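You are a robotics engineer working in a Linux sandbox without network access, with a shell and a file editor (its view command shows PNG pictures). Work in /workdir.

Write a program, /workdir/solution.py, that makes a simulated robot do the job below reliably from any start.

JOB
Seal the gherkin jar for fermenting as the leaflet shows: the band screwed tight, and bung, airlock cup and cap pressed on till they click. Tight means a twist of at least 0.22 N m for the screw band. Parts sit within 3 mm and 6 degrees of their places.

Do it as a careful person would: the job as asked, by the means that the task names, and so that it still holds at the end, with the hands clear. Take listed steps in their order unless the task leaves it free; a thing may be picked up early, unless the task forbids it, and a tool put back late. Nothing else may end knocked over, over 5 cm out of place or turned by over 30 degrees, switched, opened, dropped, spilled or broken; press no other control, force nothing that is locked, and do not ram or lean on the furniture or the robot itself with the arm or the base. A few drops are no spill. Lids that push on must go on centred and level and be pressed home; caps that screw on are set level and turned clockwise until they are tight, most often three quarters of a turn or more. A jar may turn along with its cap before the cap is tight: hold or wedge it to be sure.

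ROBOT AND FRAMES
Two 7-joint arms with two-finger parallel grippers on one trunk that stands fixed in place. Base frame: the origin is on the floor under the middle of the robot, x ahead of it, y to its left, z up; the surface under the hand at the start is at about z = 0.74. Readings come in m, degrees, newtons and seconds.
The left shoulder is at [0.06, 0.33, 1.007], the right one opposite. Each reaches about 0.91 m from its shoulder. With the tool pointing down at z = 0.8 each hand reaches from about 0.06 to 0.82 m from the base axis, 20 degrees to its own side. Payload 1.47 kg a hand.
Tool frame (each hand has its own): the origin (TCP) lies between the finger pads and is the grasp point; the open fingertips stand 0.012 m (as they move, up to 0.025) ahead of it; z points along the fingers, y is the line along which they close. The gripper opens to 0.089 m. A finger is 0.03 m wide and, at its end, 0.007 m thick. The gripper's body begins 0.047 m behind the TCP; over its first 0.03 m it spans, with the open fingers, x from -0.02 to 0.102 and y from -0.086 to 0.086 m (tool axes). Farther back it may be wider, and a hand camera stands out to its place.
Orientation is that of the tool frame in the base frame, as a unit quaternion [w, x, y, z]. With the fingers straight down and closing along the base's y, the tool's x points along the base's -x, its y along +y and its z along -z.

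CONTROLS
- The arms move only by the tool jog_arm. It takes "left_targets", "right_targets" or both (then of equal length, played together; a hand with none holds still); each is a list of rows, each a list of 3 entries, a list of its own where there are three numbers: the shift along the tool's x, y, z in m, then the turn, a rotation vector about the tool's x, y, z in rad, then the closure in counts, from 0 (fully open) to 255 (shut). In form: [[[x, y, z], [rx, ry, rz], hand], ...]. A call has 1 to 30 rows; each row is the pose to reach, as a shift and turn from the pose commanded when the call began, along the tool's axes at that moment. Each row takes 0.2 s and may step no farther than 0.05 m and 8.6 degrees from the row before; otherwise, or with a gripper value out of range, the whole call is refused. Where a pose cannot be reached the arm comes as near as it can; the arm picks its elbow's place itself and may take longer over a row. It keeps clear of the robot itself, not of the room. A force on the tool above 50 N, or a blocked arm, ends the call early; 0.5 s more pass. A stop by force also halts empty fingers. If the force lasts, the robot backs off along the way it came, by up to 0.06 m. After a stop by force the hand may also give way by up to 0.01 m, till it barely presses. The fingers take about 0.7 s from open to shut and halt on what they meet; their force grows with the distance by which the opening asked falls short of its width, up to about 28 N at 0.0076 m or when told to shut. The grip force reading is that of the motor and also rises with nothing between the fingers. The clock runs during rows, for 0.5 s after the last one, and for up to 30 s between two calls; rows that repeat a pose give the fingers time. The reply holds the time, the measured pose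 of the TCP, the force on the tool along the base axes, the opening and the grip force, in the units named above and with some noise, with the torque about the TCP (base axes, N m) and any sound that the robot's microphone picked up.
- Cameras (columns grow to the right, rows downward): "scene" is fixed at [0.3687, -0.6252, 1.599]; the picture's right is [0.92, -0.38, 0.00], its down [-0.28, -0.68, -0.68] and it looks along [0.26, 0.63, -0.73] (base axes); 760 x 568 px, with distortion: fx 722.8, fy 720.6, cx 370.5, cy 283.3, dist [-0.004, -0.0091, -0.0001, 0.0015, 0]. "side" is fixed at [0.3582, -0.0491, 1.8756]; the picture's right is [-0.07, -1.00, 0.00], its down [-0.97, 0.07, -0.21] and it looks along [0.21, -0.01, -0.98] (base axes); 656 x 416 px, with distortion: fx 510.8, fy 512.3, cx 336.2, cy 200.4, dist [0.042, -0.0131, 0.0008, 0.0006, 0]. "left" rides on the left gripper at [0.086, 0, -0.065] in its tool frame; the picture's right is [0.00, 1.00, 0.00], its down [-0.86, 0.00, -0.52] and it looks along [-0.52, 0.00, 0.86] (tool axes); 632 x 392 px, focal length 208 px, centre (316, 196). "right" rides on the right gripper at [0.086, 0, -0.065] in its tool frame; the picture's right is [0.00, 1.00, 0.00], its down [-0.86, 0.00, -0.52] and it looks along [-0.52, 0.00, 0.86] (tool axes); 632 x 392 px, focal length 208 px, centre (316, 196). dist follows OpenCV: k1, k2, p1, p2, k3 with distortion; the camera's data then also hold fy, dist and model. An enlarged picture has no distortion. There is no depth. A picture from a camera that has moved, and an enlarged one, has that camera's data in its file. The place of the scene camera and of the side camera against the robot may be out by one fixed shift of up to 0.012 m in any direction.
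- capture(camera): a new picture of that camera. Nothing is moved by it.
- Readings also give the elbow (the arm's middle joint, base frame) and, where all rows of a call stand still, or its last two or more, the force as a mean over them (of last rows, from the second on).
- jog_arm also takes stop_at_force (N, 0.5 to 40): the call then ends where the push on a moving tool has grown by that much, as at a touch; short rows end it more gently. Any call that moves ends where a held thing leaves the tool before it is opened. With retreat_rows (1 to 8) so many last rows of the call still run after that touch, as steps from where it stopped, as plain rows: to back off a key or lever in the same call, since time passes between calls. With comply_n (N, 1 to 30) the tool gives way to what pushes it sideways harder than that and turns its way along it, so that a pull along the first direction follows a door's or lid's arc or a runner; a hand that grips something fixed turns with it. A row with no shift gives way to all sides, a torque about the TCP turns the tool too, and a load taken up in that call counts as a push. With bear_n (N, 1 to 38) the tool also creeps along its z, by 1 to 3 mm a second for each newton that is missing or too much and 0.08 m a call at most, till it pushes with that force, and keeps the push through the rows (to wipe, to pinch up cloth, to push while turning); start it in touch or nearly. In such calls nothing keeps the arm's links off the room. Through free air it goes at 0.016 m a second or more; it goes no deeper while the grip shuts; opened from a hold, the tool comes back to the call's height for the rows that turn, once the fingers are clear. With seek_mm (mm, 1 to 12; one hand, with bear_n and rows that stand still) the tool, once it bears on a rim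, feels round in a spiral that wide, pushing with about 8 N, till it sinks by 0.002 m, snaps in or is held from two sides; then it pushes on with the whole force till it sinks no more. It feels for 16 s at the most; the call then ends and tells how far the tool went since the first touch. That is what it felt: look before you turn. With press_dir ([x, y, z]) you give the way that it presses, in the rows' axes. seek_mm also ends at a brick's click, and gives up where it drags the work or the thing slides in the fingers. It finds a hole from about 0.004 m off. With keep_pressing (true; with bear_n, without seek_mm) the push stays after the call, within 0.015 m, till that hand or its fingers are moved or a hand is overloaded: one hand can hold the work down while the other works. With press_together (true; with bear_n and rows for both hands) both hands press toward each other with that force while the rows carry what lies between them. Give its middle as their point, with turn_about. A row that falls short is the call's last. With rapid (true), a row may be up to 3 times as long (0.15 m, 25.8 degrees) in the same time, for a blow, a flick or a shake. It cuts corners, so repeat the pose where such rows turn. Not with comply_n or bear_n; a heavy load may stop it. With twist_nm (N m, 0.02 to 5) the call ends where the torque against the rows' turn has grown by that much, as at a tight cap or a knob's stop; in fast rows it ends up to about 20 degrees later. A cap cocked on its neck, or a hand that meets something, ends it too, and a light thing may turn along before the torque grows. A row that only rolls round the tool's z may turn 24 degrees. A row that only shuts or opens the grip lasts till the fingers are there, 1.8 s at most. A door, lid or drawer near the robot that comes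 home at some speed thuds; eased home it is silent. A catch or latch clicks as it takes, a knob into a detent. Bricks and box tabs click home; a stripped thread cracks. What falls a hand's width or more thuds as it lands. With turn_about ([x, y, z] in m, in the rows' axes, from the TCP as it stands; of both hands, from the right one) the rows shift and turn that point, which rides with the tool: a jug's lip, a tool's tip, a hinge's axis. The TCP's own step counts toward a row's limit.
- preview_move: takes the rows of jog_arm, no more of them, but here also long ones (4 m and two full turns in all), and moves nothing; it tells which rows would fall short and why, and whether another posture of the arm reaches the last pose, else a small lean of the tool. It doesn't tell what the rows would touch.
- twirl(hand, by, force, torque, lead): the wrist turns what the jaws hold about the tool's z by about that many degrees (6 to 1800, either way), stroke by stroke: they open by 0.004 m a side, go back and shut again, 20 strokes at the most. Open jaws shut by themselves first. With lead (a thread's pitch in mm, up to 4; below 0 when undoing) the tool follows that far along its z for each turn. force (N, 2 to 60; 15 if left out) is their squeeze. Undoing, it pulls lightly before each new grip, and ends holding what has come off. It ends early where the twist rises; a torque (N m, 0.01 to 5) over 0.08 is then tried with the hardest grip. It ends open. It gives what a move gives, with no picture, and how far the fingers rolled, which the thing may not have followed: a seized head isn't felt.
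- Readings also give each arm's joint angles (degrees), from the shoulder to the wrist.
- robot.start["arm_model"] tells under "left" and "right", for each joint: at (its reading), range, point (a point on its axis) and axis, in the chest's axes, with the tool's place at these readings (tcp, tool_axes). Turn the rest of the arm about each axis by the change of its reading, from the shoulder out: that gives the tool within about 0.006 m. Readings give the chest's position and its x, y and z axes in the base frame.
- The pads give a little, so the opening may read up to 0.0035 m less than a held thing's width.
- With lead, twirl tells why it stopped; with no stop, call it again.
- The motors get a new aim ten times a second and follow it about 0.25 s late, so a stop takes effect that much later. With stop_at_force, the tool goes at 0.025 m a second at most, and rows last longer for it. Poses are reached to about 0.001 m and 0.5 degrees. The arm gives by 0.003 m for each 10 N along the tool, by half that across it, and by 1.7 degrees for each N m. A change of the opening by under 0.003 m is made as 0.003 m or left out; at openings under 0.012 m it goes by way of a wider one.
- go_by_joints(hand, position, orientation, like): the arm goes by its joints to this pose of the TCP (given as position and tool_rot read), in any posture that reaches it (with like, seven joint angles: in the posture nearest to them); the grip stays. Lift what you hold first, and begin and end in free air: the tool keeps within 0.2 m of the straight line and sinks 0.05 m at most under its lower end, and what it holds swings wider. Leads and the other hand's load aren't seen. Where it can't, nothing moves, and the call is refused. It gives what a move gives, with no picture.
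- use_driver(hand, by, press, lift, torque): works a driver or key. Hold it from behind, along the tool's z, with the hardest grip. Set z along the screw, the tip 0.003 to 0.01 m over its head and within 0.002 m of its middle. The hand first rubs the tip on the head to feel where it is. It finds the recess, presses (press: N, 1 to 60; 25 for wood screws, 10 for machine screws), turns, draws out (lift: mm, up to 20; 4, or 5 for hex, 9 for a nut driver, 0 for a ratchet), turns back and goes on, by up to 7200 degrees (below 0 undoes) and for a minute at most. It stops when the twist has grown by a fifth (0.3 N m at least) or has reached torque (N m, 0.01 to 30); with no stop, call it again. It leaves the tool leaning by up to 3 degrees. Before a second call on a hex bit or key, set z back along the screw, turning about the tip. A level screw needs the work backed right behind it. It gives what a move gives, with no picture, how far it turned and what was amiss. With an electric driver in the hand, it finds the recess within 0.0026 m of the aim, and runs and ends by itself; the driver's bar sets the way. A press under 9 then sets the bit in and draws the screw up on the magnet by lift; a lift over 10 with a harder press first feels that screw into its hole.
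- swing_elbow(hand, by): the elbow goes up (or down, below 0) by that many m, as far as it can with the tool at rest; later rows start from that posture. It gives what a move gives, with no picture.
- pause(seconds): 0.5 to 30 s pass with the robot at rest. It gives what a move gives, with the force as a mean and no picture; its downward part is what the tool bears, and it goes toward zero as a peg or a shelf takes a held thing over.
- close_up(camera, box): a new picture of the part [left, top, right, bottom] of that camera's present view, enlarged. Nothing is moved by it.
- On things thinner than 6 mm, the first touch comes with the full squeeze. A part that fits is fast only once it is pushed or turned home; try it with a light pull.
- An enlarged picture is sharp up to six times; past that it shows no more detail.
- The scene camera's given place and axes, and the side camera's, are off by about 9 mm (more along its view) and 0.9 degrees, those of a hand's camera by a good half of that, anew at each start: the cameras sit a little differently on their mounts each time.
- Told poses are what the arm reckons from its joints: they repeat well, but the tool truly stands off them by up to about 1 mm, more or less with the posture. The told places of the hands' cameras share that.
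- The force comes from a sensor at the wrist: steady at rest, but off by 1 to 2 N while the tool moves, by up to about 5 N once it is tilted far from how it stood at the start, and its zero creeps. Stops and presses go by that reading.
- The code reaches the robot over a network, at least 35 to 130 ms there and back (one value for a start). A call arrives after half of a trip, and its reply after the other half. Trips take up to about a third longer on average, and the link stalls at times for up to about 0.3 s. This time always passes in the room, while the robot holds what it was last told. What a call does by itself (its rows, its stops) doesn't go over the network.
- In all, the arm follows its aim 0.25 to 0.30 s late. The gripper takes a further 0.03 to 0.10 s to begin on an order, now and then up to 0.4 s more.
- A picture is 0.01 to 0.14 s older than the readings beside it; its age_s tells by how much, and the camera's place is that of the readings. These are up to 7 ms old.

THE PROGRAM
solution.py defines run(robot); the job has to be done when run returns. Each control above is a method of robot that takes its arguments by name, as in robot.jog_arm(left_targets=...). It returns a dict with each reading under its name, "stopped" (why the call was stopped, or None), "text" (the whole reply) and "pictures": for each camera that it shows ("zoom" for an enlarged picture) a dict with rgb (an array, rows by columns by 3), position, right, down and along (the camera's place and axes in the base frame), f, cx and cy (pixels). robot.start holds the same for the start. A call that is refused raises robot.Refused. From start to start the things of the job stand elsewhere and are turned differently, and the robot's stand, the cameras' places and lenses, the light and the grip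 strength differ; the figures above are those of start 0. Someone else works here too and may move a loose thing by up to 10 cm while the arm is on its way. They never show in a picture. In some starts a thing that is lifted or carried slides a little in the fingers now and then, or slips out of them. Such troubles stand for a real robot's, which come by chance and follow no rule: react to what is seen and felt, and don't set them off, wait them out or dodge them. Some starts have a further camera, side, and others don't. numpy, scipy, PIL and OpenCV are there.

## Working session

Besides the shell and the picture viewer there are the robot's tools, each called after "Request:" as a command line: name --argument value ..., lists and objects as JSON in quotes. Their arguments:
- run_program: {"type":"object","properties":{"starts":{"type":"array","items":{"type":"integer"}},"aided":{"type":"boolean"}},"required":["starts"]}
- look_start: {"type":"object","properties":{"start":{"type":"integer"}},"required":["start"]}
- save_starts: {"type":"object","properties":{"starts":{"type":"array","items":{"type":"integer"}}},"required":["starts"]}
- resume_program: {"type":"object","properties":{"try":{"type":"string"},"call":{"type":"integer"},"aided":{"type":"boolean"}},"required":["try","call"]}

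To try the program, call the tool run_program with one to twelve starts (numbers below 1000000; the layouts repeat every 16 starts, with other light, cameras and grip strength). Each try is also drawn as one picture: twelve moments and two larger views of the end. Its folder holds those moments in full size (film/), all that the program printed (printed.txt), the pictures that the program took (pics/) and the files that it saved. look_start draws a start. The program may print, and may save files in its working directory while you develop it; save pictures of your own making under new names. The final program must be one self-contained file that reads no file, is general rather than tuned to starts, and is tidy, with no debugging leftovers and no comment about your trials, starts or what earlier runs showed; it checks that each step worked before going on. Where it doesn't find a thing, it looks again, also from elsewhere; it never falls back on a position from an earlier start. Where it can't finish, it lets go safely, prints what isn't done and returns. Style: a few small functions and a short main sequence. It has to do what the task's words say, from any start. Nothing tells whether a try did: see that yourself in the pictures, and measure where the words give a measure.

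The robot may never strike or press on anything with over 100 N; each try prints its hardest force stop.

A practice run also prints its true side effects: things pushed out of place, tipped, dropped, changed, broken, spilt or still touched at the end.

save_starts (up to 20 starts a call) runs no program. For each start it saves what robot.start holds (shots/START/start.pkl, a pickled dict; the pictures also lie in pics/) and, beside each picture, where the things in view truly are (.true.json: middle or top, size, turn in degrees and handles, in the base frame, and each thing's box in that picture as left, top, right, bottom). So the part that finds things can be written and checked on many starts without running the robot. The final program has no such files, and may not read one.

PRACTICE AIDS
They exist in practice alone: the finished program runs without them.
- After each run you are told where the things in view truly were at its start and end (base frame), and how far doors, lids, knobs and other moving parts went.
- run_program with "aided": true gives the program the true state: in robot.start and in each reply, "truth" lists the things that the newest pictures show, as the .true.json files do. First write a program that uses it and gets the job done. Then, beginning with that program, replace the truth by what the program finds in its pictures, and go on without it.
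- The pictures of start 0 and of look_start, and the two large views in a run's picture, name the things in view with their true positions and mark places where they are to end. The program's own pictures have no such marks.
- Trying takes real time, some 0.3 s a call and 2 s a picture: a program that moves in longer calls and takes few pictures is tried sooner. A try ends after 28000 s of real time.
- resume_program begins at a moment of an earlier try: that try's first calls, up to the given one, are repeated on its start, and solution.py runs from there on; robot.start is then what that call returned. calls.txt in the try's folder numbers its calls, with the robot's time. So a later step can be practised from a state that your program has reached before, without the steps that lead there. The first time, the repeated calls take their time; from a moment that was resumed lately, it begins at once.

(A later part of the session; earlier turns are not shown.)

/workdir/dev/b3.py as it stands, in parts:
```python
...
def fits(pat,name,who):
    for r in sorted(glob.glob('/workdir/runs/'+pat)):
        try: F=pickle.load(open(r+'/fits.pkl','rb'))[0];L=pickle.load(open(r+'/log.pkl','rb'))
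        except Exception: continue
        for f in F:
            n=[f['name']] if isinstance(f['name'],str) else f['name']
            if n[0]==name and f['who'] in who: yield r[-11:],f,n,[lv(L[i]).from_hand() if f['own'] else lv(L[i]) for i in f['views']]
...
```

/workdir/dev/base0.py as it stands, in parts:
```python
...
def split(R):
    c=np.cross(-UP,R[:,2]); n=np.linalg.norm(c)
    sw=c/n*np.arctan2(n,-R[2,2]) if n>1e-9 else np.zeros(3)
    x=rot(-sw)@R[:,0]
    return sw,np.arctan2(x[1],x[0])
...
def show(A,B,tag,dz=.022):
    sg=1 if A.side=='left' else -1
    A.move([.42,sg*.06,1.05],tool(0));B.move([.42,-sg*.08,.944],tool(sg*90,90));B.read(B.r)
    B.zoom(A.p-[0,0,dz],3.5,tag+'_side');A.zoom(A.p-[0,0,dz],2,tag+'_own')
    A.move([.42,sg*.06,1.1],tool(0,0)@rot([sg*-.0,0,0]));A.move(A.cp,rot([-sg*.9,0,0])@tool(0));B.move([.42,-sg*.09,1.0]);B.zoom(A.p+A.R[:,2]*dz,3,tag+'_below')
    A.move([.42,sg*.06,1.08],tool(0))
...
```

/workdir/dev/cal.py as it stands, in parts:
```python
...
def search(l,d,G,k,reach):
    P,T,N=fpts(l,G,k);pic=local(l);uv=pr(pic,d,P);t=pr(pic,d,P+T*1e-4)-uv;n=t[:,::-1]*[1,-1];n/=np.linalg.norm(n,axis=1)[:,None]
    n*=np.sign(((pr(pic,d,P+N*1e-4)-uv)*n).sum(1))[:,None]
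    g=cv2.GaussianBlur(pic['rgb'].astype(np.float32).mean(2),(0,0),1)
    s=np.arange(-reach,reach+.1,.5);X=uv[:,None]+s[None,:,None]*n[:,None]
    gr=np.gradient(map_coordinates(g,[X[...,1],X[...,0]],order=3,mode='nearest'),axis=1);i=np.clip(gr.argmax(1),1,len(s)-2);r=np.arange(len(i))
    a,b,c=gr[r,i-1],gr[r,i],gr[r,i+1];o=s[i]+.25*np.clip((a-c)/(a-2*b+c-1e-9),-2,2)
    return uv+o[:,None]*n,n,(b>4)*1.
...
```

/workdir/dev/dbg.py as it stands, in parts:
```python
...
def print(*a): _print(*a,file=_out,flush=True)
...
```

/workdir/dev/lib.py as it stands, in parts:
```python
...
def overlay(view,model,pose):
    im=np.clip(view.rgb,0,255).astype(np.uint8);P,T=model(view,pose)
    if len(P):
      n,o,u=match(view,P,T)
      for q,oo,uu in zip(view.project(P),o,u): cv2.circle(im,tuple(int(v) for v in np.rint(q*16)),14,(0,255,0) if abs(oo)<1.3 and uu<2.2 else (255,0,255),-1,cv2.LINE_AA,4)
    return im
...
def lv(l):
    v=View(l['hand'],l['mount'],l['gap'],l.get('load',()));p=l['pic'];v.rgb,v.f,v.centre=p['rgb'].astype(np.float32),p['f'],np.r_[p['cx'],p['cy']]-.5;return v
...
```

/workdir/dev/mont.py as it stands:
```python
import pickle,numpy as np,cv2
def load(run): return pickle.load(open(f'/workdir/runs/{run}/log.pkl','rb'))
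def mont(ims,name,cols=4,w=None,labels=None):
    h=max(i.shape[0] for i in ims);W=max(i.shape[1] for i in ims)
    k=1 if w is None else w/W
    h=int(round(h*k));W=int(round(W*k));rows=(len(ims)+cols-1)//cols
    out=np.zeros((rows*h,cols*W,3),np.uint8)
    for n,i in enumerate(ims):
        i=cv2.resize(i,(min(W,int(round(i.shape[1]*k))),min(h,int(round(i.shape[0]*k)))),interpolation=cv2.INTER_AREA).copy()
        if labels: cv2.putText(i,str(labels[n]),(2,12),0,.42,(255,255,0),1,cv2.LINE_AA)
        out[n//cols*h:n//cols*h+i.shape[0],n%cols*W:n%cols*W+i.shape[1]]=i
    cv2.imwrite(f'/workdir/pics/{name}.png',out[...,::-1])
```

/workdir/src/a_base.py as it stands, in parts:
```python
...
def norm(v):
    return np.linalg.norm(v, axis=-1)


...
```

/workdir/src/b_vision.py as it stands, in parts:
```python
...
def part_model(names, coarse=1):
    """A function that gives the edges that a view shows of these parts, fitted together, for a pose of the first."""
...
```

Request:
run_program --starts '[48,49,50,51,52,53,54,55,56,58,59,60]' --aided true

```text
start 48: the program ran to its end; ended at 959 s after 693 calls; force stops 0; side effects: none; picture: runs/027_start48/film.png
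truly, at the start (base frame, m): gherkin jar middle [0.656, 0.032, 0.829], turned 86.0 degrees; pickle weight middle [0.6, 0.207, 0.765], turned -15.0 degrees; rubber jar seal middle [0.527, 0.163, 0.759], turned -168.0 degrees; holed jar lid middle [0.712, 0.223, 0.764], turned 60.0 degrees; airlock bell middle [0.718, -0.155, 0.777], turned 64.0 degrees; screw band middle [0.69, 0.408, 0.763], turned -91.0 degrees; rubber bung middle [0.556, -0.062, 0.764], turned 5.0 degrees; airlock cup middle [0.745, 0.097, 0.771], turned 161.0 degrees; airlock cap middle [0.507, 0.087, 0.756], turned -168.0 degrees; pickling board middle [0.649, 0.115, 0.755], turned -90.0 degrees
truly, at the end (base frame, m): gherkin jar middle [0.583, 0.051, 0.829], turned 81.0 degrees; pickle weight middle [0.584, 0.05, 0.889], turned -40.0 degrees; rubber jar seal middle [0.583, 0.051, 0.902], turned 166.0 degrees; holed jar lid middle [0.583, 0.051, 0.911], turned 42.0 degrees; airlock bell middle [0.581, 0.054, 0.969], turned 91.0 degrees; screw band middle [0.583, 0.051, 0.903], turned 42.0 degrees; rubber bung middle [0.582, 0.051, 0.921], turned 48.0 degrees; airlock cup middle [0.582, 0.051, 0.956], turned 139.0 degrees; airlock cap middle [0.582, 0.051, 0.993], turned 160.0 degrees

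start 49: the program ran to its end; ended at 847 s after 575 calls; force stops 0; side effects: none; picture: runs/027_start49/film.png
truly, at the start (base frame, m): gherkin jar middle [0.653, -0.105, 0.829], turned 75.0 degrees; pickle weight middle [0.458, -0.141, 0.751], turned -42.0 degrees; rubber jar seal middle [0.437, 0.124, 0.745], turned 102.0 degrees; holed jar lid middle [0.67, 0.045, 0.764], turned 89.0 degrees; airlock bell middle [0.72, -0.29, 0.777], turned 21.0 degrees; screw band middle [0.597, 0.245, 0.763], turned -145.0 degrees; rubber bung middle [0.533, 0.024, 0.764], turned -89.0 degrees; airlock cup middle [0.593, 0.076, 0.771], turned 155.0 degrees; airlock cap middle [0.537, -0.339, 0.761], turned -94.0 degrees; pickling board middle [0.605, -0.045, 0.755], turned -88.0 degrees
truly, at the end (base frame, m): gherkin jar middle [0.565, -0.075, 0.829], turned 83.0 degrees; pickle weight middle [0.565, -0.074, 0.889], turned -5.0 degrees; rubber jar seal middle [0.565, -0.075, 0.902], turned 79.0 degrees; holed jar lid middle [0.565, -0.074, 0.911], turned 77.0 degrees; airlock bell middle [0.565, -0.073, 0.969], turned 23.0 degrees; screw band middle [0.565, -0.075, 0.903], turned -2.0 degrees; rubber bung middle [0.565, -0.074, 0.921], turned -128.0 degrees; airlock cup middle [0.565, -0.074, 0.956], turned -159.0 degrees; airlock cap middle [0.564, -0.074, 0.993], turned -67.0 degrees

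start 50: the program ran to its end; ended at 1372 s after 933 calls; force stops 0; side effects: none; picture: runs/027_start50/film.png
truly, at the start (base frame, m): gherkin jar middle [0.69, 0.149, 0.829], turned 118.0 degrees; pickle weight middle [0.493, 0.069, 0.765], turned 33.0 degrees; rubber jar seal middle [0.477, 0.338, 0.754], turned -91.0 degrees; holed jar lid middle [0.601, 0.275, 0.764], turned 28.0 degrees; airlock bell middle [0.693, -0.209, 0.777], turned 53.0 degrees; screw band middle [0.708, 0.311, 0.763], turned 158.0 degrees; rubber bung middle [0.541, -0.181, 0.764], turned 153.0 degrees; airlock cup middle [0.697, -0.095, 0.771], turned 36.0 degrees; airlock cap middle [0.469, -0.072, 0.758], turned -168.0 degrees; pickling board middle [0.61, 0.071, 0.755], turned -92.0 degrees
truly, at the end (base frame, m): gherkin jar middle [0.592, 0.052, 0.829], turned 110.0 degrees; pickle weight middle [0.593, 0.052, 0.889], turned 164.0 degrees; holed jar lid middle [0.592, 0.052, 0.911], turned 16.0 degrees; airlock bell middle [0.453, 0.137, 0.763], turned -114.0 degrees; screw band middle [0.592, 0.052, 0.903], turned -52.0 degrees; rubber bung middle [0.592, 0.052, 0.921], turned 172.0 degrees; airlock cup middle [0.592, 0.052, 0.956], turned -123.0 degrees; airlock cap middle [0.468, -0.072, 0.757], turned -168.0 degrees

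start 51: the program ran to its end; ended at 964 s after 674 calls; force stops 0; side effects: none; picture: runs/027_start51/film.png
truly, at the start (base frame, m): gherkin jar middle [0.766, 0.051, 0.824], turned -5.0 degrees; pickle weight middle [0.447, 0.006, 0.751], turned 169.0 degrees; rubber jar seal middle [0.446, 0.219, 0.745], turned 177.0 degrees; holed jar lid middle [0.591, 0.056, 0.764], turned 130.0 degrees; airlock bell middle [0.617, -0.329, 0.763], turned -37.0 degrees; screw band middle [0.676, 0.271, 0.763], turned -128.0 degrees; rubber bung middle [0.509, -0.005, 0.764], turned 161.0 degrees; airlock cup middle [0.622, -0.209, 0.771], turned 158.0 degrees; airlock cap middle [0.561, -0.217, 0.761], turned 163.0 degrees; pickling board middle [0.61, 0.0, 0.755], turned -90.0 degrees
truly, at the end (base frame, m): gherkin jar middle [0.581, -0.069, 0.829], turned -23.0 degrees; pickle weight middle [0.58, -0.067, 0.889], turned 163.0 degrees; rubber jar seal middle [0.581, -0.069, 0.902], turned 148.0 degrees; holed jar lid middle [0.58, -0.069, 0.911], turned 109.0 degrees; airlock bell middle [0.58, -0.069, 0.969], turned -6.0 degrees; screw band middle [0.581, -0.069, 0.903], turned 19.0 degrees; rubber bung middle [0.58, -0.069, 0.921], turned -164.0 degrees; airlock cup middle [0.58, -0.069, 0.956], turned -155.0 degrees; airlock cap middle [0.579, -0.07, 0.993], turned 179.0 degrees

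start 52: the program ran to its end; ended at 995 s after 684 calls; force stops 0; side effects: none; picture: runs/027_start52/film.png
truly, at the start (base frame, m): gherkin jar middle [0.639, 0.049, 0.829], turned -91.0 degrees; pickle weight middle [0.453, -0.099, 0.751], turned -167.0 degrees; rubber jar seal middle [0.475, 0.235, 0.752], turned -116.0 degrees; holed jar lid middle [0.739, 0.199, 0.764], turned 28.0 degrees; airlock bell middle [0.728, -0.213, 0.777], turned -139.0 degrees; screw band middle [0.732, 0.303, 0.763], turned 38.0 degrees; rubber bung middle [0.492, 0.091, 0.764], turned 132.0 degrees; airlock cup middle [0.732, 0.026, 0.771], turned -42.0 degrees; airlock cap middle [0.57, -0.11, 0.761], turned -114.0 degrees; pickling board middle [0.62, 0.071, 0.755], turned -91.0 degrees
truly, at the end (base frame, m): gherkin jar middle [0.563, 0.016, 0.829], turned -83.0 degrees; pickle weight middle [0.564, 0.016, 0.889], turned -139.0 degrees; holed jar lid middle [0.562, 0.016, 0.911], turned 10.0 degrees; airlock bell middle [0.728, -0.213, 0.777], turned -139.0 degrees; screw band middle [0.563, 0.016, 0.903], turned -107.0 degrees; rubber bung middle [0.562, 0.016, 0.921], turned 12.0 degrees; airlock cup middle [0.678, 0.058, 0.771], turned 86.0 degrees; airlock cap middle [0.57, -0.11, 0.761], turned -114.0 degrees

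start 53: the program ran to its end; ended at 851 s after 575 calls; force stops 0; side effects: none; picture: runs/027_start53/film.png
truly, at the start (base frame, m): gherkin jar middle [0.632, -0.08, 0.829], turned 38.0 degrees; pickle weight middle [0.5, -0.087, 0.765], turned 16.0 degrees; rubber jar seal middle [0.509, 0.051, 0.759], turned 80.0 degrees; holed jar lid middle [0.673, 0.054, 0.764], turned -111.0 degrees; airlock bell middle [0.713, -0.316, 0.777], turned 164.0 degrees; screw band middle [0.641, 0.209, 0.763], turned -113.0 degrees; rubber bung middle [0.492, -0.253, 0.764], turned -12.0 degrees; airlock cup middle [0.611, -0.189, 0.771], turned 21.0 degrees; airlock cap middle [0.534, -0.408, 0.747], turned -18.0 degrees
truly, at the end (base frame, m): gherkin jar middle [0.593, -0.06, 0.829], turned 50.0 degrees; pickle weight middle [0.593, -0.06, 0.889], turned -107.0 degrees; rubber jar seal middle [0.593, -0.06, 0.902], turned 67.0 degrees; holed jar lid middle [0.593, -0.061, 0.911], turned -135.0 degrees; airlock bell middle [0.591, -0.062, 0.969], turned -160.0 degrees; screw band middle [0.593, -0.06, 0.903], turned 32.0 degrees; rubber bung middle [0.593, -0.061, 0.921], turned 16.0 degrees; airlock cup middle [0.592, -0.061, 0.956], turned 156.0 degrees; airlock cap middle [0.592, -0.062, 0.993], turned 88.0 degrees

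start 54: the program ran to its end; ended at 927 s after 648 calls; force stops 0; side effects: none; picture: runs/027_start54/film.png
truly, at the start (base frame, m): gherkin jar middle [0.67, 0.037, 0.829], turned -107.0 degrees; pickle weight middle [0.496, 0.229, 0.751], turned -68.0 degrees; rubber jar seal middle [0.604, 0.303, 0.759], turned -147.0 degrees; holed jar lid middle [0.751, 0.137, 0.764], turned 90.0 degrees; airlock bell middle [0.75, -0.159, 0.777], turned 76.0 degrees; screw band middle [0.769, 0.378, 0.763], turned 13.0 degrees; rubber bung middle [0.502, -0.079, 0.75], turned -147.0 degrees; airlock cup middle [0.766, -0.024, 0.771], turned 106.0 degrees; airlock cap middle [0.501, 0.11, 0.747], turned -170.0 degrees; pickling board middle [0.66, 0.1, 0.755], turned -90.0 degrees
truly, at the end (base frame, m): gherkin jar middle [0.59, 0.039, 0.829], turned -108.0 degrees; pickle weight middle [0.59, 0.039, 0.889], turned -89.0 degrees; rubber jar seal middle [0.59, 0.039, 0.902], turned -179.0 degrees; holed jar lid middle [0.591, 0.038, 0.911], turned 80.0 degrees; airlock bell middle [0.588, 0.039, 0.969], turned 102.0 degrees; screw band middle [0.59, 0.039, 0.903], turned 157.0 degrees; rubber bung middle [0.591, 0.038, 0.921], turned -158.0 degrees; airlock cup middle [0.59, 0.038, 0.956], turned -149.0 degrees; airlock cap middle [0.59, 0.039, 0.993], turned 154.0 degrees

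start 55: the program ran to its end; ended at 1577 s after 987 calls; force stops 0; side effects: none; picture: runs/027_start55/film.png
truly, at the start (base frame, m): gherkin jar middle [0.645, 0.056, 0.829], turned -90.0 degrees; pickle weight middle [0.576, -0.161, 0.765], turned -5.0 degrees; rubber jar seal middle [0.572, 0.164, 0.759], turned 3.0 degrees; holed jar lid middle [0.764, -0.002, 0.764], turned -145.0 degrees; airlock bell middle [0.724, -0.241, 0.777], turned -61.0 degrees; screw band middle [0.692, 0.375, 0.757], turned -2.0 degrees; rubber bung middle [0.517, 0.039, 0.75], turned 169.0 degrees; airlock cup middle [0.764, -0.177, 0.771], turned -143.0 degrees; airlock cap middle [0.62, -0.252, 0.757], turned -14.0 degrees
truly, at the end (base frame, m): gherkin jar middle [0.614, 0.067, 0.829], turned -90.0 degrees; holed jar lid middle [0.613, 0.067, 0.911], turned -143.0 degrees; airlock bell middle [0.611, 0.069, 0.969], turned -162.0 degrees; screw band middle [0.614, 0.067, 0.903], turned 99.0 degrees; rubber bung middle [0.613, 0.067, 0.921], turned 157.0 degrees; airlock cup middle [0.612, 0.068, 0.956], turned -147.0 degrees; airlock cap middle [0.611, 0.07, 0.993], turned 86.0 degrees

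start 56: the program ran to its end; ended at 1481 s after 1109 calls; force stops 0; side effects: none; picture: runs/027_start56/film.png
truly, at the start (base frame, m): gherkin jar middle [0.759, 0.273, 0.829], turned -142.0 degrees; pickle weight middle [0.52, 0.396, 0.76], turned -126.0 degrees; rubber jar seal middle [0.522, 0.024, 0.755], turned -170.0 degrees; holed jar lid middle [0.773, 0.151, 0.764], turned -67.0 degrees; airlock bell middle [0.698, -0.169, 0.777], turned 22.0 degrees; screw band middle [0.71, 0.409, 0.76], turned 164.0 degrees; rubber bung middle [0.63, 0.0, 0.764], turned -122.0 degrees; airlock cup middle [0.774, 0.077, 0.771], turned 40.0 degrees; airlock cap middle [0.533, -0.145, 0.761], turned 124.0 degrees; pickling board middle [0.66, 0.1, 0.755], turned -90.0 degrees
truly, at the end (base frame, m): gherkin jar middle [0.593, 0.135, 0.829], turned -162.0 degrees; pickle weight middle [0.595, 0.134, 0.889], turned -167.0 degrees; holed jar lid middle [0.594, 0.135, 0.911], turned -76.0 degrees; airlock bell middle [0.451, 0.019, 0.763], turned 38.0 degrees; screw band middle [0.593, 0.135, 0.903], turned -102.0 degrees; rubber bung middle [0.594, 0.135, 0.921], turned -159.0 degrees; airlock cup middle [0.594, 0.135, 0.956], turned -175.0 degrees; airlock cap middle [0.533, -0.145, 0.761], turned 124.0 degrees

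start 58: the program ran to its end; ended at 1030 s after 572 calls; force stops 0; side effects: none; picture: runs/027_start58/film.png
truly, at the start (base frame, m): gherkin jar middle [0.689, -0.211, 0.829], turned -178.0 degrees; pickle weight middle [0.668, 0.129, 0.765], turned -122.0 degrees; rubber jar seal middle [0.564, 0.038, 0.754], turned -20.0 degrees; holed jar lid middle [0.754, 0.171, 0.764], turned 125.0 degrees; airlock bell middle [0.78, -0.317, 0.777], turned 47.0 degrees; screw band middle [0.791, 0.277, 0.759], turned -57.0 degrees; rubber bung middle [0.598, -0.116, 0.764], turned 178.0 degrees; airlock cup middle [0.859, 0.081, 0.759], turned 101.0 degrees; airlock cap middle [0.594, -0.25, 0.761], turned 151.0 degrees
truly, at the end (base frame, m): gherkin jar middle [0.633, -0.052, 0.829], turned -158.0 degrees; pickle weight middle [0.634, -0.054, 0.89], turned -152.0 degrees; rubber jar seal middle [0.633, -0.052, 0.902], turned -21.0 degrees; holed jar lid middle [0.633, -0.052, 0.911], turned 105.0 degrees; airlock bell middle [0.78, -0.317, 0.777], turned 47.0 degrees; screw band middle [0.633, -0.052, 0.903], turned 45.0 degrees; rubber bung middle [0.633, -0.052, 0.921], turned 158.0 degrees; airlock cup middle [0.859, 0.081, 0.759], turned 101.0 degrees; airlock cap middle [0.594, -0.25, 0.761], turned 151.0 degrees

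start 59: the program ran to its end; ended at 1439 s after 1014 calls; force stops 0; side effects: none; picture: runs/027_start59/film.png
truly, at the start (base frame, m): gherkin jar middle [0.643, 0.025, 0.829], turned -92.0 degrees; pickle weight middle [0.557, -0.132, 0.765], turned -177.0 degrees; rubber jar seal middle [0.585, 0.28, 0.759], turned 73.0 degrees; holed jar lid middle [0.701, 0.12, 0.764], turned 168.0 degrees; airlock bell middle [0.756, -0.319, 0.751], turned 176.0 degrees; screw band middle [0.761, 0.327, 0.762], turned -162.0 degrees; rubber bung middle [0.554, -0.003, 0.764], turned -123.0 degrees; airlock cup middle [0.74, 0.024, 0.771], turned 152.0 degrees; airlock cap middle [0.613, -0.21, 0.761], turned 178.0 degrees
truly, at the end (base frame, m): gherkin jar middle [0.587, 0.113, 0.829], turned -83.0 degrees; pickle weight middle [0.588, 0.113, 0.889], turned -168.0 degrees; rubber jar seal middle [0.587, 0.113, 0.902], turned 52.0 degrees; holed jar lid middle [0.587, 0.113, 0.911], turned 176.0 degrees; airlock bell middle [0.461, -0.103, 0.763], turned 137.0 degrees; screw band middle [0.587, 0.113, 0.903], turned -65.0 degrees; rubber bung middle [0.587, 0.113, 0.921], turned -64.0 degrees; airlock cup middle [0.587, 0.113, 0.956], turned -135.0 degrees; airlock cap middle [0.613, -0.21, 0.761], turned 178.0 degrees

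start 60: the program ran to its end; ended at 1683 s after 1119 calls; force stops 0; side effects: pickle bell on the floor; picture: runs/027_start60/film.png
truly, at the start (base frame, m): gherkin jar middle [0.693, -0.132, 0.829], turned -173.0 degrees; pickle weight middle [0.532, -0.258, 0.751], turned -40.0 degrees; rubber jar seal middle [0.579, -0.151, 0.759], turned 76.0 degrees; holed jar lid middle [0.691, 0.111, 0.764], turned -129.0 degrees; airlock bell middle [0.772, -0.446, 0.751], turned -2.0 degrees; screw band middle [0.807, 0.149, 0.763], turned 58.0 degrees; rubber bung middle [0.548, 0.0, 0.75], turned -91.0 degrees; airlock cup middle [0.738, -0.282, 0.771], turned 86.0 degrees; airlock cap middle [0.638, -0.308, 0.761], turned 86.0 degrees
truly, at the end (base frame, m): gherkin jar middle [0.636, -0.069, 0.829], turned -173.0 degrees; pickle weight middle [0.637, -0.07, 0.889], turned -23.0 degrees; holed jar lid middle [0.636, -0.07, 0.911], turned -173.0 degrees; airlock bell middle [0.664, -0.652, 0.011], turned 91.0 degrees; screw band middle [0.636, -0.069, 0.903], turned -176.0 degrees; rubber bung middle [0.636, -0.07, 0.921], turned -177.0 degrees; airlock cup middle [0.635, -0.07, 0.956], turned -150.0 degrees; airlock cap middle [0.638, -0.308, 0.761], turned 86.0 degrees
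```

```bash
cd /workdir; cat > dev/tr.sh <<'E'
#!/bin/bash
for r in /workdir/runs/$1*; do echo "-- ${r##*/}"; grep -E '^([a-z]+:|Stopped|The jar|Trace|.*Error)' $r/out.txt | cut -c1-150 | uniq -c; done
E
chmod +x dev/tr.sh; dev/tr.sh 027
```

```text
-- 027_start48
      1 seal: the seal isn't where it should be
      1 band: the left arm fell short (stopped in row 7 (left hand): the held thing left the tool; the commanded pose is now the measured one)
      1 cup: the bung isn't where it should be
      1 The jar is sealed.
-- 027_start49
      1 The jar is sealed.
-- 027_start50
      1 bell: the right arm fell short (stopped in row 6 (right hand): the held thing left the tool; the commanded pose is now the measured one)
      5 bell: the bell doesn't go into its place
      1 Stopped: the bell could not be fitted. Not fitted: bell, cap.
-- 027_start51
      1 weight: the jar isn't where it should be
      1 seal: the right arm fell short (stopped in row 5 (right hand): the held thing left the tool; the commanded pose is now the measured one)
      1 The jar is sealed.
-- 027_start52
      1 cup: the cup isn't where it should be
      5 cup: the bung isn't where it should be
      1 Stopped: the cup could not be fitted. Not fitted: cup, bell, cap.
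-- 027_start53
      1 The jar is sealed.
-- 027_start54
      2 cup: the left arm fell short (stopped in row 2 (left hand): the held thing left the tool; the commanded pose is now the measured one)
      1 The jar is sealed.
-- 027_start55
      3 lid: no hand can take the lid as it lies
      2 cup: the left arm fell short (stopped in row 2 (left hand): the held thing left the tool; the commanded pose is now the measured one)
      1 bell: the left arm fell short (stopped in row 23 (left hand): the held thing left the tool; the commanded pose is now the measured one)
      1 bell: the fingers met something on their way to the bell
      1 bell: the right arm fell short (stopped in row 15 (right hand): the held thing left the tool; the commanded pose is now the measured one)
      1 bell: the left arm fell short (stopped in row 16 (left hand): the held thing left the tool; the commanded pose is now the measured one)
      1 The jar is sealed.
-- 027_start56
      2 cup: the bung isn't where it should be
      1 cup: the cup isn't where it should be
      6 bell: the bell doesn't go into its place
      1 Stopped: the bell could not be fitted. Not fitted: bell, cap.
-- 027_start58
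      6 cup: no hand can take the cup as it lies
      1 Stopped: the cup could not be fitted. Not fitted: cup, bell, cap.
-- 027_start59
      1 cup: the left arm fell short (stopped in row 2 (left hand): the held thing left the tool; the commanded pose is now the measured one)
      6 bell: the bell doesn't go into its place
      1 Stopped: the bell could not be fitted. Not fitted: bell, cap.
-- 027_start60
      1 weight: the right arm fell short (stopped in row 5 (right hand): the held thing left the tool; the commanded pose is now the measured one)
      1 lid: the lid isn't in the fingers
      1 bell: the bell doesn't go into its place
      1 bell: the right arm fell short (stopped in row 4 (right hand): the held thing left the tool; the commanded pose is now the measured one)
      4 bell: the bell is nowhere to be seen
      1 Stopped: the bell could not be fitted. Not fitted: bell, cap.
```

```bash
cd /workdir && cat > dev/sec.sh <<'E'
#!/bin/bash
# sec.sh 027_50 bell [n]
awk -v p="$2" '/^== /{on=($2==p)} on' /workdir/runs/${1/_/_start}/out.txt | sed -E 's/stopped in row [0-9]+ \((left|right) hand\): //; s/the (left|right) tool went since the first touch/went/; s/ T \[[^]]*\]//; s/ +/ /g; s/ [0-9.]+s$//' | cut -c1-170 | head -${3:-30}
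E
chmod +x dev/sec.sh; dev/sec.sh 027_50 bell 42; echo; dev/sec.sh 027_56 bell 24
```

```text
== bell state 6 t 703.4
PLAN bell [0.592 0.051 0.946] right pitch 10 hold [-11.6 -0. 63.4] lean/twist [(10, -1), (10, 4)]
 #84 sight bell [ 694.5 -208. 778.1] d [-1. -0.3 0.6] tilt 0.3 da 0.3 sh 0.93
734 grip r [ 694.4 -207.8 819.6] F [-0.1 -0.3 0.4] gap 0.0212 22.1 []
 #86 check_hold bell [-8.7 0. 41.6] d [-1.1 0. 0.8] tilt 170.3 da 0.3 sh 0.97
740 move<put_on left -0.8 r [ 621.2 -21.6 1096.2] F [ 0. -0.3 0.7] gap 0.0136 0.1 ['heard: thud', 'the held thing left the tool']
 TRUE [('bell', [0.528, -0.094, 0.765], 170.0, 90), ('jar', [0.592, 0.052, 0.829], 110.0, 0)]
bell: the right arm fell short (the held thing left the tool; the commanded pose is now the measured one)
 #87 find jar [592.8 51.8 830.7] d [0.5 0.7 1.7] tilt 0.3 da 0.3 sh 0.59
 #89 find bell [ 701.2 -213.3 786.6] d [ 6.7 -5.3 8.5] tilt 7.6 da 7.9 sh 0.11
 #97 inspect bell [530.1 -92.6 765.2] d [ 0. 0.1 -0. ] tilt 90.1 da 0.6 sh 0.89
== bell state 7 t 786.9
PLAN bell [0.592 0.052 0.946] None
PLAN bell [0.45 0.14 0.74] right pitch 60 hold [-16.3 -0. 33.7] lean/twist [(30, -126), (60, 10)]
PLAN bell [0.592 0.052 0.946] left pitch 0 hold [ 0. -0. 62.2] lean/twist [(0, 16), (0, -2)]
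 #99 sight bell [527.9 -95.5 764.7] d [-2.2 -2.9 -0.6] tilt 89.9 da 0.2 sh 0.82
818 grip r [ 526. -103.3 786.1] F [-0.1 -0.4 0.7] gap 0.0212 22.2 []
 #101 check_hold bell [ 3.8 0.1 22.6] d [0.2 0.1 0.4] tilt 119.8 da 0.2 sh 0.74
834 touch<set_down left 5.8 r [439.3 121.7 772.7] F [ 0.2 -0.3 2. ] gap 0.0212 22.4 ['touch']
 #102 find bell [451.2 139.2 766.3] d [ 1. -1.1 1.5] tilt 0.4 da 0.6 sh 0.72
PLAN bell [0.592 0.052 0.946] left pitch 0 hold [ 0. -0. 62.2] lean/twist [(0, 16), (0, -2)]
 #104 sight bell [451.1 139.5 765.3] d [-0.1 0.3 -0.9] tilt 0.2 da 0.6 sh 0.90
874 grip l [451.6 140. 805. ] F [ 1. -0.4 0.3] gap 0.022 22.3 []
 #106 check_hold bell [-1.4 0.2 40.7] d [-1.4 0.2 1.5] tilt 179.9 da 0.1 sh 0.90
 #107 sight cup [593.1 51.5 957.6] d [ 0.8 -0.4 1.6] tilt 0.4 da 0.4 sh 0.76
 #109 check_hold bell [-1.4 0.2 40.6] d [ 0. -0. -0.] tilt 180.0 da 0.1 sh 0.92
896 touch<lower_in left 23.2 l [ 594.7 50.7 1045.8] F [1. 0. 0.2] gap 0.0215 21.4 ['touch']
 #110 sight cup [592.9 51.5 957.1] d [-0.1 0.2 1.1] tilt 0.2 da 0.2 sh 0.80
 #112 check_hold bell [-1.2 0.2 40.4] d [ 0.2 -0. -0.2] tilt 179.9 da 0.1 sh 0.91
913 touch<lower_in left 23.3 l [ 594. 51.5 1045.7] F [ 1.2 -0.2 0.7] gap 0.0215 20.9 ['touch']
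 #113 sight cup [593.1 51.1 957.2] d [ 0.3 -0.3 1.2] tilt 0.1 da 0.1 sh 0.80
 #115 check_hold bell [-1.2 0.2 40.4] d [ 0. -0. -0.] tilt 179.9 da 0.0 sh 0.92
928 touch<lower_in left 23.4 l [ 594. 50.5 1045.8] F [ 1. -0.1 0.7] gap 0.0215 20.9 ['touch']
 TRUE [('bell', [0.592, 0.051, 1.024], -131.0, 180), ('jar', [0.592, 0.052, 0.829], 110.0, 0)]
bell: the bell doesn't go into its place
938 touch<set_down left 4.5 l [451.4 139.4 805. ] F [ 1.1 -0.2 0.5] gap 0.0215 21.2 ['touch']
 #116 find jar [593.1 51.9 830.3] d [0.1 0.9 1.3] tilt 0.4 da 0.4 sh 0.68
 #118 find bell [450.9 139.1 765.5] d [ 0.5 -0.3 0.9] tilt 0.3 da 0.5 sh 0.73
== bell state 8 t 957.0
PLAN bell [0.593 0.052 0.946] left pitch 0 hold [ 0. -0. 62.2] lean/twist [(0, 16), (0, -2)]
 #120 sight bell [450.8 139.7 765.1] d [-0.2 0.5 -0.5] tilt 0.3 da 0.7 sh 0.91
980 grip l [450.4 139.2 804.9] F [ 1.1 -0.2 0.1] gap 0.0215 22.0 []

== bell state 9 t 806.6
PLAN bell [0.594 0.135 0.946] None
PLAN bell [0.45 0.02 0.74] None
PLAN bell [ 0.47 -0.07 0.74] None
PLAN bell [ 0.45 -0.14 0.74] None
PLAN bell [0.427 0.02 0.751] right pitch 150 hold [-20.4 -0. -0.3] lean/twist [(30, -103), (60, -43)]
PLAN bell [0.45 0.02 0.74] left pitch 60 hold [-16.3 -0. 33.7] lean/twist [(30, 38), (60, 9)]
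PLAN bell [0.594 0.135 0.946] left pitch 0 hold [ 0. -0. 62.2] lean/twist [(0, -2), (0, 0)]
 #116 sight bell [ 698. -169.3 776.2] d [-1.1 -1.2 -0.6] tilt 179.5 da 0.5 sh 0.83
864 grip r [ 698.2 -186.7 788.8] F [ 0.3 -0.3 0.3] gap 0.0216 22.2 []
 #118 check_hold bell [-4.8 0. 12.9] d [ 4.1 0. -6.7] tilt 28.7 da 1.3 sh 0.97
876 touch<set_down left 12.0 r [440.6 20.3 769.4] F [ 0.5 -0.2 0.3] gap 0.0216 21.5 ['touch']
 #119 find bell [453.3 20.2 752.7] d [ 3.8 -0.2 -6.3] tilt 90.0 da 0.3 sh 0.79
PLAN bell [0.594 0.135 0.946] None
PLAN bell [0.45 0.02 0.74] left pitch 60 hold [-16.3 -0. 33.7] lean/twist [(30, 38), (60, 9)]
PLAN bell [0.594 0.135 0.946] left pitch 0 hold [ 0. -0. 62.2] lean/twist [(0, -2), (0, 0)]
 #121 sight bell [453.7 20.1 751.1] d [ 0.4 -0.1 -1.6] tilt 89.8 da 0.3 sh 0.87
913 grip l [461.7 20.5 773. ] F [ 0.2 -0.3 -0.6] gap 0.0216 22.4 []
 #123 check_hold bell [ 3.1 0. 24.4] d [-0.5 0. 2.2] tilt 118.4 da 1.6 sh 0.83
926 touch<set_down left 4.1 l [430.9 31. 772. ] F [ 0.1 0.8 -0.7] gap 0.0216 22.0 ['touch']
 #124 find bell [451. 19.8 765.3] d [0.3 0.2 2.3] tilt 0.8 da 0.7 sh 0.73
PLAN bell [0.594 0.135 0.946] left pitch 0 hold [ 0. -0. 62.2] lean/twist [(1, -1), (0, 0)]
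 #126 sight bell [449.9 20.6 762.1] d [-1.1 0.9 -3.2] tilt 1.9 da 2.7 sh 0.77
955 grip l [449.1 21.8 801.4] F [ 0.2 -0.3 -0.4] gap 0.0216 22.3 []
```

```bash
cd /workdir && cat > dev/show.py <<'E'
# show.py cols RUN_START:idx,idx ... [raw]
from lib import *
c=int(sys.argv[1]);raw='raw' in sys.argv;ims=[];tags=[]
for a in sys.argv[2:]:
    if ':' not in a: continue
    r,I=a.split(':',1);L=pickle.load(open('/workdir/runs/'+r.replace('_','_start')+'/log.pkl','rb'))
    for i in eval('np.r_['+I+']'):
        l=L[i];im=overlay(lv(dict(l,load=()) if 'check_h' in l['tag'] else l),part_model(l['fit'][0]),l['fit'][1]) if 'fit' in l and not raw else l['pic']['rgb']
        ims.append(im[:,120:512] if c>3 else im);tags.append(f"{r[-3:]}:{i} {l['tag']}")
mont(ims,'m',c,min(1500//c,632),tags)
E
python dev/show.py 5 027_56:18,19,116,117,118,119,120,124,125,126 027_50:97,98,99,100,106 raw
```

```text
(no output)
```

View /workdir/pics/m.png

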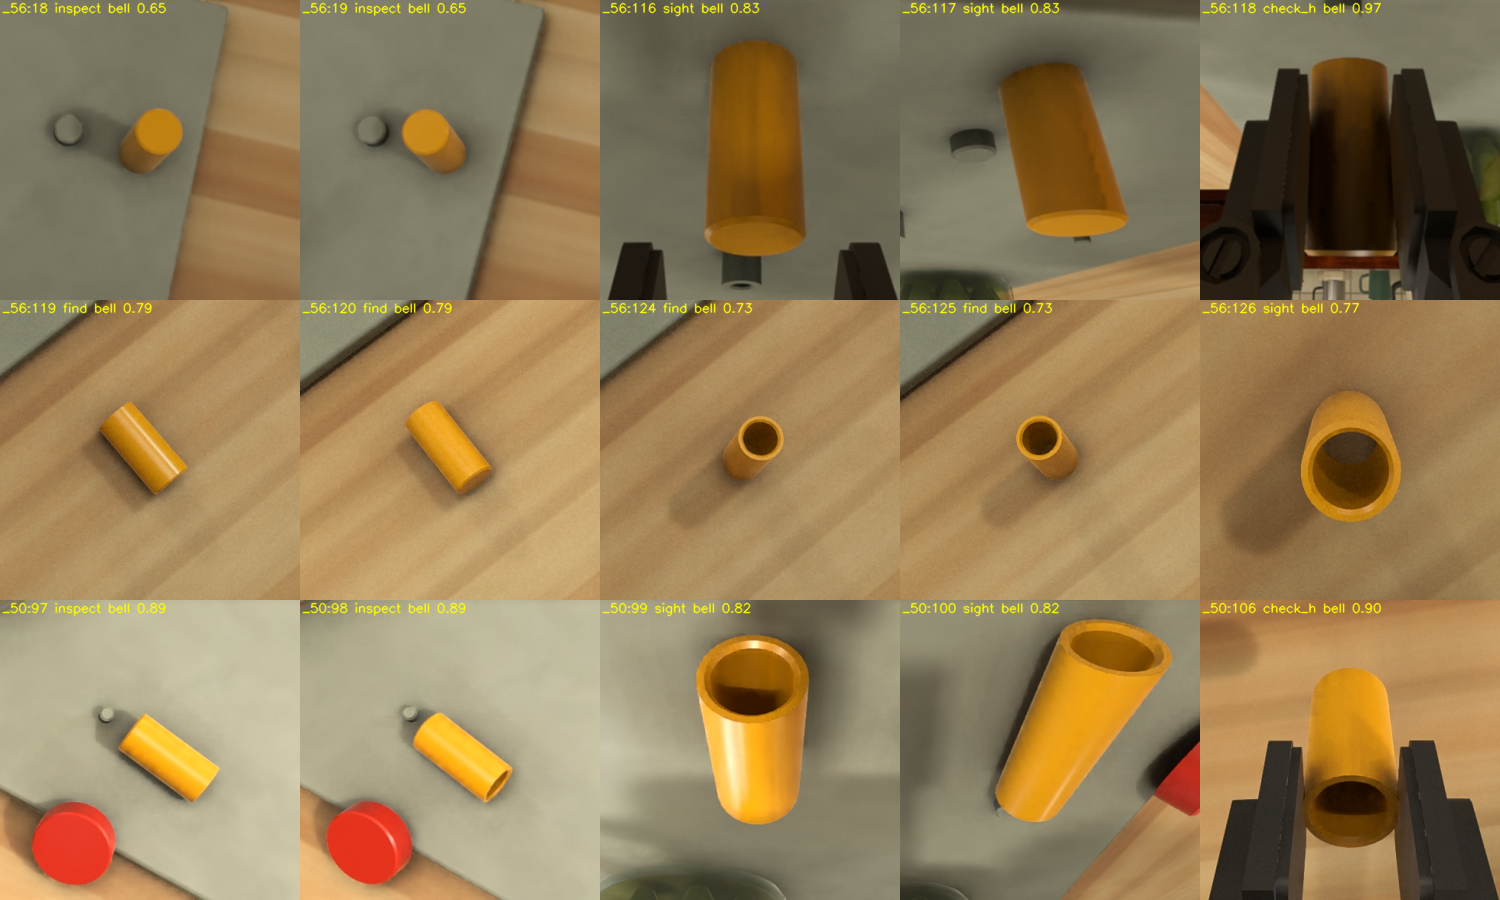

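```bash
cd /workdir && for s in 48 51 54 55 59 60; do echo "-- $s"; grep -nE -B4 -A1 "(move|touch)<.*held thing left" runs/027_start$s/out.txt | sed -E 's/stopped in row ([0-9]+) \((left|right) hand\): /r\1 /; s/ T \[[^]]*\]//; s/ +/ /g; s/ [0-9.]+s$//; s/, \(.jar.*//' | grep -v sight | cut -c1-160; done
```

```text
-- 48
58-PLAN band [0.585 0.053 0.894] left pitch 0 hold [ 0. -0. 22.2] lean/twist [(0, 3), (0, -2)]
60-414 grip l [689.6 408.3 776.4] F [-0.1 -0.4 0.3] gap 0.0583 22.2 []
61- #78 check_hold band [ 0.1 0. 13.2] d [ 0.1 0. -0. ] tilt 179.9 da 0.1 sh 0.91
62:420 move<put_on left -1.0 l [ 622. 174.9 1020. ] F [-0.1 -0.5 0.1] gap 0.0499 0.1 ['heard: thud', 'r7 the held thing left the tool']
63- TRUE [('band', [0.638, 0.234, 0.763], -112.0, 0)
-- 51
35-== seal state 2 t 304.6
36-PLAN seal [ 0.593 -0.069 0.897] right pitch 40 hold [-16.7 21.2 28.8] lean/twist [(40, 3), (40, 2)]
38-323 grip r [424.8 224.7 772.6] F [ 0.4 -0.5 -0.2] gap 0.0084 11.6 []
39:325 move<take left 0.5 r [425.3 223.8 818.1] F [ 0.3 -0.4 -0.3] gap 0.0045 0.0 ['r5 the held thing left the tool']
40- TRUE [('seal', [0.444, 0.22, 0.745], 178.0, 0)
-- 54
89- #88 check_hold cup [-24.5 -0.1 26.9] d [ 0.2 0. -0.2] tilt 109.5 da 0.0 sh 0.84
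90-674 touch<lower_in left 4.3 r [576.4 31.3 990.4] F [-1.2 0.7 0.3] gap 0.034 28.1 ['r24 touch']
91-694 touch<press_home left 6.3 l [ 590.7 39.8 1023.7] F [-0.3 0.4 0.6] gap 0.0187 0.1 ['r12 touch']
92-696 press<press_home left -1.7 l [ 587.7 40.4 1022. ] F [-0.1 0.9 39.4] gap 0.018 3.5 ['heard: snap']
93:699 move<press_home left -2.4 l [ 591.1 40. 1065. ] F [-0.2 0.1 0.4] gap 0.0196 0.0 ['r2 the held thing left the tool']
94- TRUE [('cup', [0.591, 0.038, 0.956], -153.0, 0)
--
97- #91 find cup [590.5 37.9 956.9] d [-0.7 -2. -1.3] tilt 0.5 da 0.6 sh 0.77
98-== cup state 6 t 716.6
99-728 touch<press_home left 5.3 l [ 591.3 39. 1022.7] F [-0.4 0.7 0.7] gap 0.0184 0.0 ['r12 touch']
100-731 press<press_home left -0.7 l [ 587.9 39.3 1022. ] F [ 0.6 0.3 39.1] gap 0.0173 2.6 []
101:734 move<press_home left -3.3 l [ 591.5 39.3 1064.1] F [-0.2 0.4 -0.3] gap 0.0187 0.0 ['r2 the held thing left the tool']
102- TRUE [('cup', [0.591, 0.038, 0.956], -153.0, 0)
-- 55
188-809 touch<lower_in left 15.6 r [ 606.7 60.3 1007.4] F [-0.6 -0.5 -0.1] gap 0.0332 21.1 ['r11 touch']
189-828 press<lower_in left -12.2 r [606.5 59.9 995.2] F [ 0.5 -3. 8.2] gap 0.0332 21.0 ['the right tool went since the first touch: [0.0015, 0.0015, -0.0004]']
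190-849 touch<press_home left 6.0 l [ 614.3 67. 1023.4] F [-0.1 0.6 0.7] gap 0.0188 0.0 ['r12 touch']
191-852 press<press_home left -1.9 l [ 609.2 67. 1021.5] F [ 0.4 -0.7 39. ] gap 0.0152 2.7 ['heard: snap']
192:855 move<press_home left -2.7 l [ 613.4 67.1 1064.7] F [ 0.1 1.1 -0.3] gap 0.0188 0.1 ['r2 the held thing left the tool']
193- TRUE [('cup', [0.613, 0.067, 0.956], -151.0, 1)
--
196- #109 find cup [612.5 66.5 957.3] d [-1.6 -0.4 -0.2] tilt 0.9 da 0.9 sh 0.70
197-== cup state 9 t 872.6
198-885 touch<press_home left 5.0 l [ 614.4 66.7 1022.4] F [0. 0.5 0.3] gap 0.0188 0.0 ['r13 touch']
199-888 press<press_home left -0.6 l [ 611.4 68.9 1021.8] F [ 1.4 2.3 39.9] gap 0.016 3.0 []
200:891 move<press_home left -3.8 l [ 613.3 66. 1063.6] F [-0.2 0.3 -0.4] gap 0.0188 0.0 ['r2 the held thing left the tool']
201- TRUE [('cup', [0.613, 0.067, 0.956], -150.0, 1)
--
217-PLAN bell [0.613 0.066 0.946] left pitch 0 hold [ 0. -0. 62.2] lean/twist [(0, -5), (0, -4)]
219-994 grip l [ 707.7 -227.8 786.3] F [ 2. -0.5 -0.7] gap 0.0216 21.7 []
220- #119 check_hold bell [ 5.4 0. 22.3] d [ 0.5 0. -0.7] tilt 49.7 da 0.3 sh 0.58
221:1003 move<set_down left 264.5 l [ 459.5 -78.9 1051. ] F [1.7 0.5 0.4] gap 0.0128 0.1 ['heard: thud', 'r23 the held thing left the tool']
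222- TRUE [('bell', [0.669, -0.091, 0.765], 90.0, 90)
--
252-PLAN bell [0.613 0.066 0.946] left pitch 0 hold [ 0. -0. 62.2] lean/twist [(0, -5), (0, -5)]
254-1217 grip r [479.7 -78.6 772.2] F [-1.2 0.1 0.5] gap 0.0212 21.7 []
255- #145 check_hold bell [ 3.2 -0. 22.9] d [-0.3 -0. 0.6] tilt 119.7 da 0.3 sh 0.89
256:1225 move<set_down left 310.8 r [ 456.3 -91.6 1097.3] F [-1.1 -0.2 0.1] gap 0.0128 0.1 ['heard: thud', 'r15 the held thing left the tool']
257- TRUE [('bell', [0.418, -0.07, 0.765], -75.0, 6)
--
265-PLAN bell [0.614 0.067 0.946] left pitch 0 hold [ 0. -0. 62.2] lean/twist [(0, -2), (0, -5)]
267-1302 grip l [463. -63.4 771.4] F [ 1.1 0.9 -1.1] gap 0.0216 24.5 []
268- #160 check_hold bell [ 3.4 0. 21.3] d [-0.2 0. -1. ] tilt 120.1 da 0.1 sh 0.93
269:1310 move<set_down left 248.0 l [ 433.1 30. 1033.7] F [ 2.5 0.3 -1.3] gap 0.012 0.0 ['heard: thud', 'r16 the held thing left the tool']
270- TRUE [('bell', [0.417, 0.06, 0.751], -141.0, 90)
-- 59
83-653 touch<lower_in left 14.7 r [ 573.5 101.8 1000.7] F [ 0.2 -1.6 -0.7] gap 0.034 27.3 ['r12 touch']
84-671 press<lower_in left -11.8 r [573.6 102. 988.9] F [-0.4 -7.2 8.4] gap 0.034 27.4 ['the right tool went since the first touch: [0.0025, 0.0022, -0.0006]']
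85-696 touch<press_home left 6.1 l [ 585.9 115.6 1023.5] F [-0.6 0.2 0.9] gap 0.0187 0.0 ['r12 touch']
86-699 press<press_home left -2.1 l [ 582.7 115.4 1021.4] F [-1.3 0. 38.7] gap 0.0177 3.4 ['heard: snap']
87:702 move<press_home left -1.9 l [ 585.3 115.6 1065.5] F [-0.8 0.5 0.7] gap 0.019 0.0 ['r2 the held thing left the tool']
88- TRUE [('cup', [0.586, 0.113, 0.956], -135.0, 0)
-- 60
15-PLAN weight [ 0.642 -0.073 0.878] right pitch 0 hold [ 0. -0. 42.3] lean/twist [(1, 1), (0, -4)]
17-183 grip r [ 531.9 -258.4 782. ] F [0.1 0. 0. ] gap 0.0135 21.8 []
18- #38 check_hold weight [-0.1 -0. 30.4] d [-0.1 -0. -0.4] tilt 179.3 da 0.7 sh 0.97
19:186 move<take left 0.4 r [ 532.6 -257.3 1004.4] F [-0.1 0.4 0.2] gap 0.006 0.1 ['heard: thud', 'r5 the held thing left the tool']
20- TRUE [('weight', [0.528, -0.215, 0.752], -32.0, 0)
--
157-PLAN bell [ 0.637 -0.069 0.946] right pitch 0 hold [ 0. -0. 62.2] lean/twist [(2, -1), (0, -4)]
159-1165 grip r [451. 19.4 803.2] F [ 0.6 -0.5 -0.1] gap 0.0221 27.4 []
160- #149 check_hold bell [ 0.1 0. 39.4] d [0.1 0. 0.2] tilt 179.7 da 0.3 sh 0.91
161:1171 move<put_on left 0.2 r [ 553.5 -29.8 1097.2] F [ 0.4 -0.7 -0.2] gap 0.014 0.0 ['heard: thud', 'r4 the held thing left the tool']
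162- TRUE [('bell', [0.419, -0.058, 0.751], 164.0, 90)
```

```bash
cd /workdir && cat > dev/holds.py <<'E'
import re,glob,sys,numpy as np
n=0
for r in sorted(glob.glob('/workdir/runs/'+sys.argv[1]+'*')):
    first=False
    for l in open(r+'/out.txt'):
        if ' grip ' in l: first=True;g=l;n+=1
        m=re.search(r'check_hold (\w+) \[.*?\] d \[(.*?)\] tilt \S+ da (\S+) sh (\S+)',l)
        if m:
            d=np.array(m[2].split(),float)
            if np.linalg.norm(d)>(2.5 if first else 1) or float(m[3])>(8 if first else 3): print(r[-2:],'1st' if first else '2nd',g.split()[0],l.split()[0],m[1],d,m[3],m[4],g.split('gap')[1][:13])
            first=False
print(n)
E
python dev/holds.py 027; dev/sec.sh 027_60 lid 9;  dev/sec.sh 027_51 seal 7
```

```text
48 2nd 350 #73 lid [ 0.1  0.  -2.5] 1.1 0.93  0.0236 24.7 
48 2nd 478 #96 band [-0.7  0.   3.6] 0.1 0.92  0.0583 24.6 
48 2nd 775 #121 cup [-2.8 -0.1 -1.9] 0.7 0.78  0.0335 22.8 
48 2nd 909 #137 cap [ 0.1  0.  -3. ] 0.1 0.98  0.0403 27.6 
50 2nd 641 #81 cup [-0.4 -0.  -1. ] 0.1 0.83  0.0339 27.6 
50 2nd 980 #128 bell [ 0.3  0.2 -3.1] 0.1 0.94  0.0215 22.0 
50 2nd 1088 #141 bell [ 0.2 -0.  -3.7] 0.4 0.92  0.0212 21.9 
50 2nd 1088 #147 bell [ 0.1 -0.1 -2.9] 0.2 0.94  0.0212 21.9 
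50 2nd 1199 #163 bell [-0.7 -0.1  0.8] 0.9 0.85  0.0212 22.4 
51 2nd 275 #59 weight [ 0.4 -0.1  2.1] 0.7 0.96  0.0137 19.9 
51 2nd 449 #81 lid [-0.  -0.  -1.6] 0.0 0.93  0.0235 27.9 
52 2nd 270 #59 seal [ 0.3 -0.2  0.1] 7.8 0.89  0.0084 21.1 
52 1st 416 #72 band [ 0.3 -0.   8.5] 0.3 0.94  0.0591 22.4 
52 2nd 416 #75 band [ 0.1 -0.1  1.3] 0.1 0.93  0.0591 22.4 
55 1st 286 #51 seal [-2.3  0.9 -0.8] 1.3 1.00  0.0084 10.3 
55 2nd 786 #106 cup [-0.1  0.1  0.8] 8.9 0.67  0.0336 21.3 
56 1st 864 #118 bell [ 4.1  0.  -6.7] 1.3 0.97  0.0216 22.2 
56 2nd 955 #134 bell [ 2.7 -0.1 -2.9] 3.4 0.87  0.0216 22.3 
56 2nd 955 #137 bell [-2.6  0.1  2.9] 3.2 0.88  0.0216 22.3 
56 2nd 1229 #179 bell [ 2.4 -0.  -2.7] 3.1 0.86  0.0216 22.4 
56 2nd 1229 #182 bell [-2.4  0.   2.6] 3.1 0.87  0.0216 22.4 
59 1st 772 #92 bell [-1.1 -0.2  3. ] 4.1 0.83  0.0221 22.7 
60 2nd 297 #69 lid [-9.5  0.  -7.9] 22.2 0.12  0.0081 20.8 
60 2nd 574 #102 band [-0.4  0.   4.9] 0.2 0.93  0.0585 27.1 
60 1st 950 #123 bell [ 3.1 -0.1 -2. ] 3.9 0.89  0.0213 27.3 
154
== lid state 3 t 357.5
PLAN lid [ 0.641 -0.073 0.901] left pitch 10 hold [-2.5 -0. 38. ] lean/twist [(10, -1), (10, 5)]
 #67 sight lid [690.6 110.8 763.7] d [-0.9 0.2 0.6] tilt 0.4 da 0.3 sh 0.97
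 #69 check_hold lid [-10.3 0. 20.2] d [-9.5 0. -7.9] tilt 147.8 da 22.2 sh 0.12
 TRUE [('lid', [0.631, 0.043, 0.764], -132.0, 0), ('jar', [0.641, -0.073, 0.829], -173.0, 0)]
lid: the lid isn't in the fingers
 #70 find jar [641.4 -72.8 828.6] d [ 0.2 0.1 -0.4] tilt 0.2 da 0.2 sh 0.83
 #72 find lid [685.6 103.9 759.1] d [-5. -6.9 -4.6] tilt 14.4 da 14.1 sh 0.02
 #80 inspect lid [1003.3 -564.1 790.7] d [5.4 0.2 8.3] tilt 77.5 da 1.9 sh 0.34
== seal state 2 t 304.6
PLAN seal [ 0.593 -0.069 0.897] right pitch 40 hold [-16.7 21.2 28.8] lean/twist [(40, 3), (40, 2)]
 #62 sight seal [446.3 219.1 744.8] d [-0.9 -0.6 -2.5] tilt 0.9 da 0.9 sh 0.98
323 grip r [424.8 224.7 772.6] F [ 0.4 -0.5 -0.2] gap 0.0084 11.6 []
325 move<take left 0.5 r [425.3 223.8 818.1] F [ 0.3 -0.4 -0.3] gap 0.0045 0.0 ['the held thing left the tool']
 TRUE [('seal', [0.444, 0.22, 0.745], 178.0, 0), ('jar', [0.592, -0.069, 0.829], -23.0, 0)]
seal: the right arm fell short (the held thing left the tool; the commanded pose is now the measured one)
```

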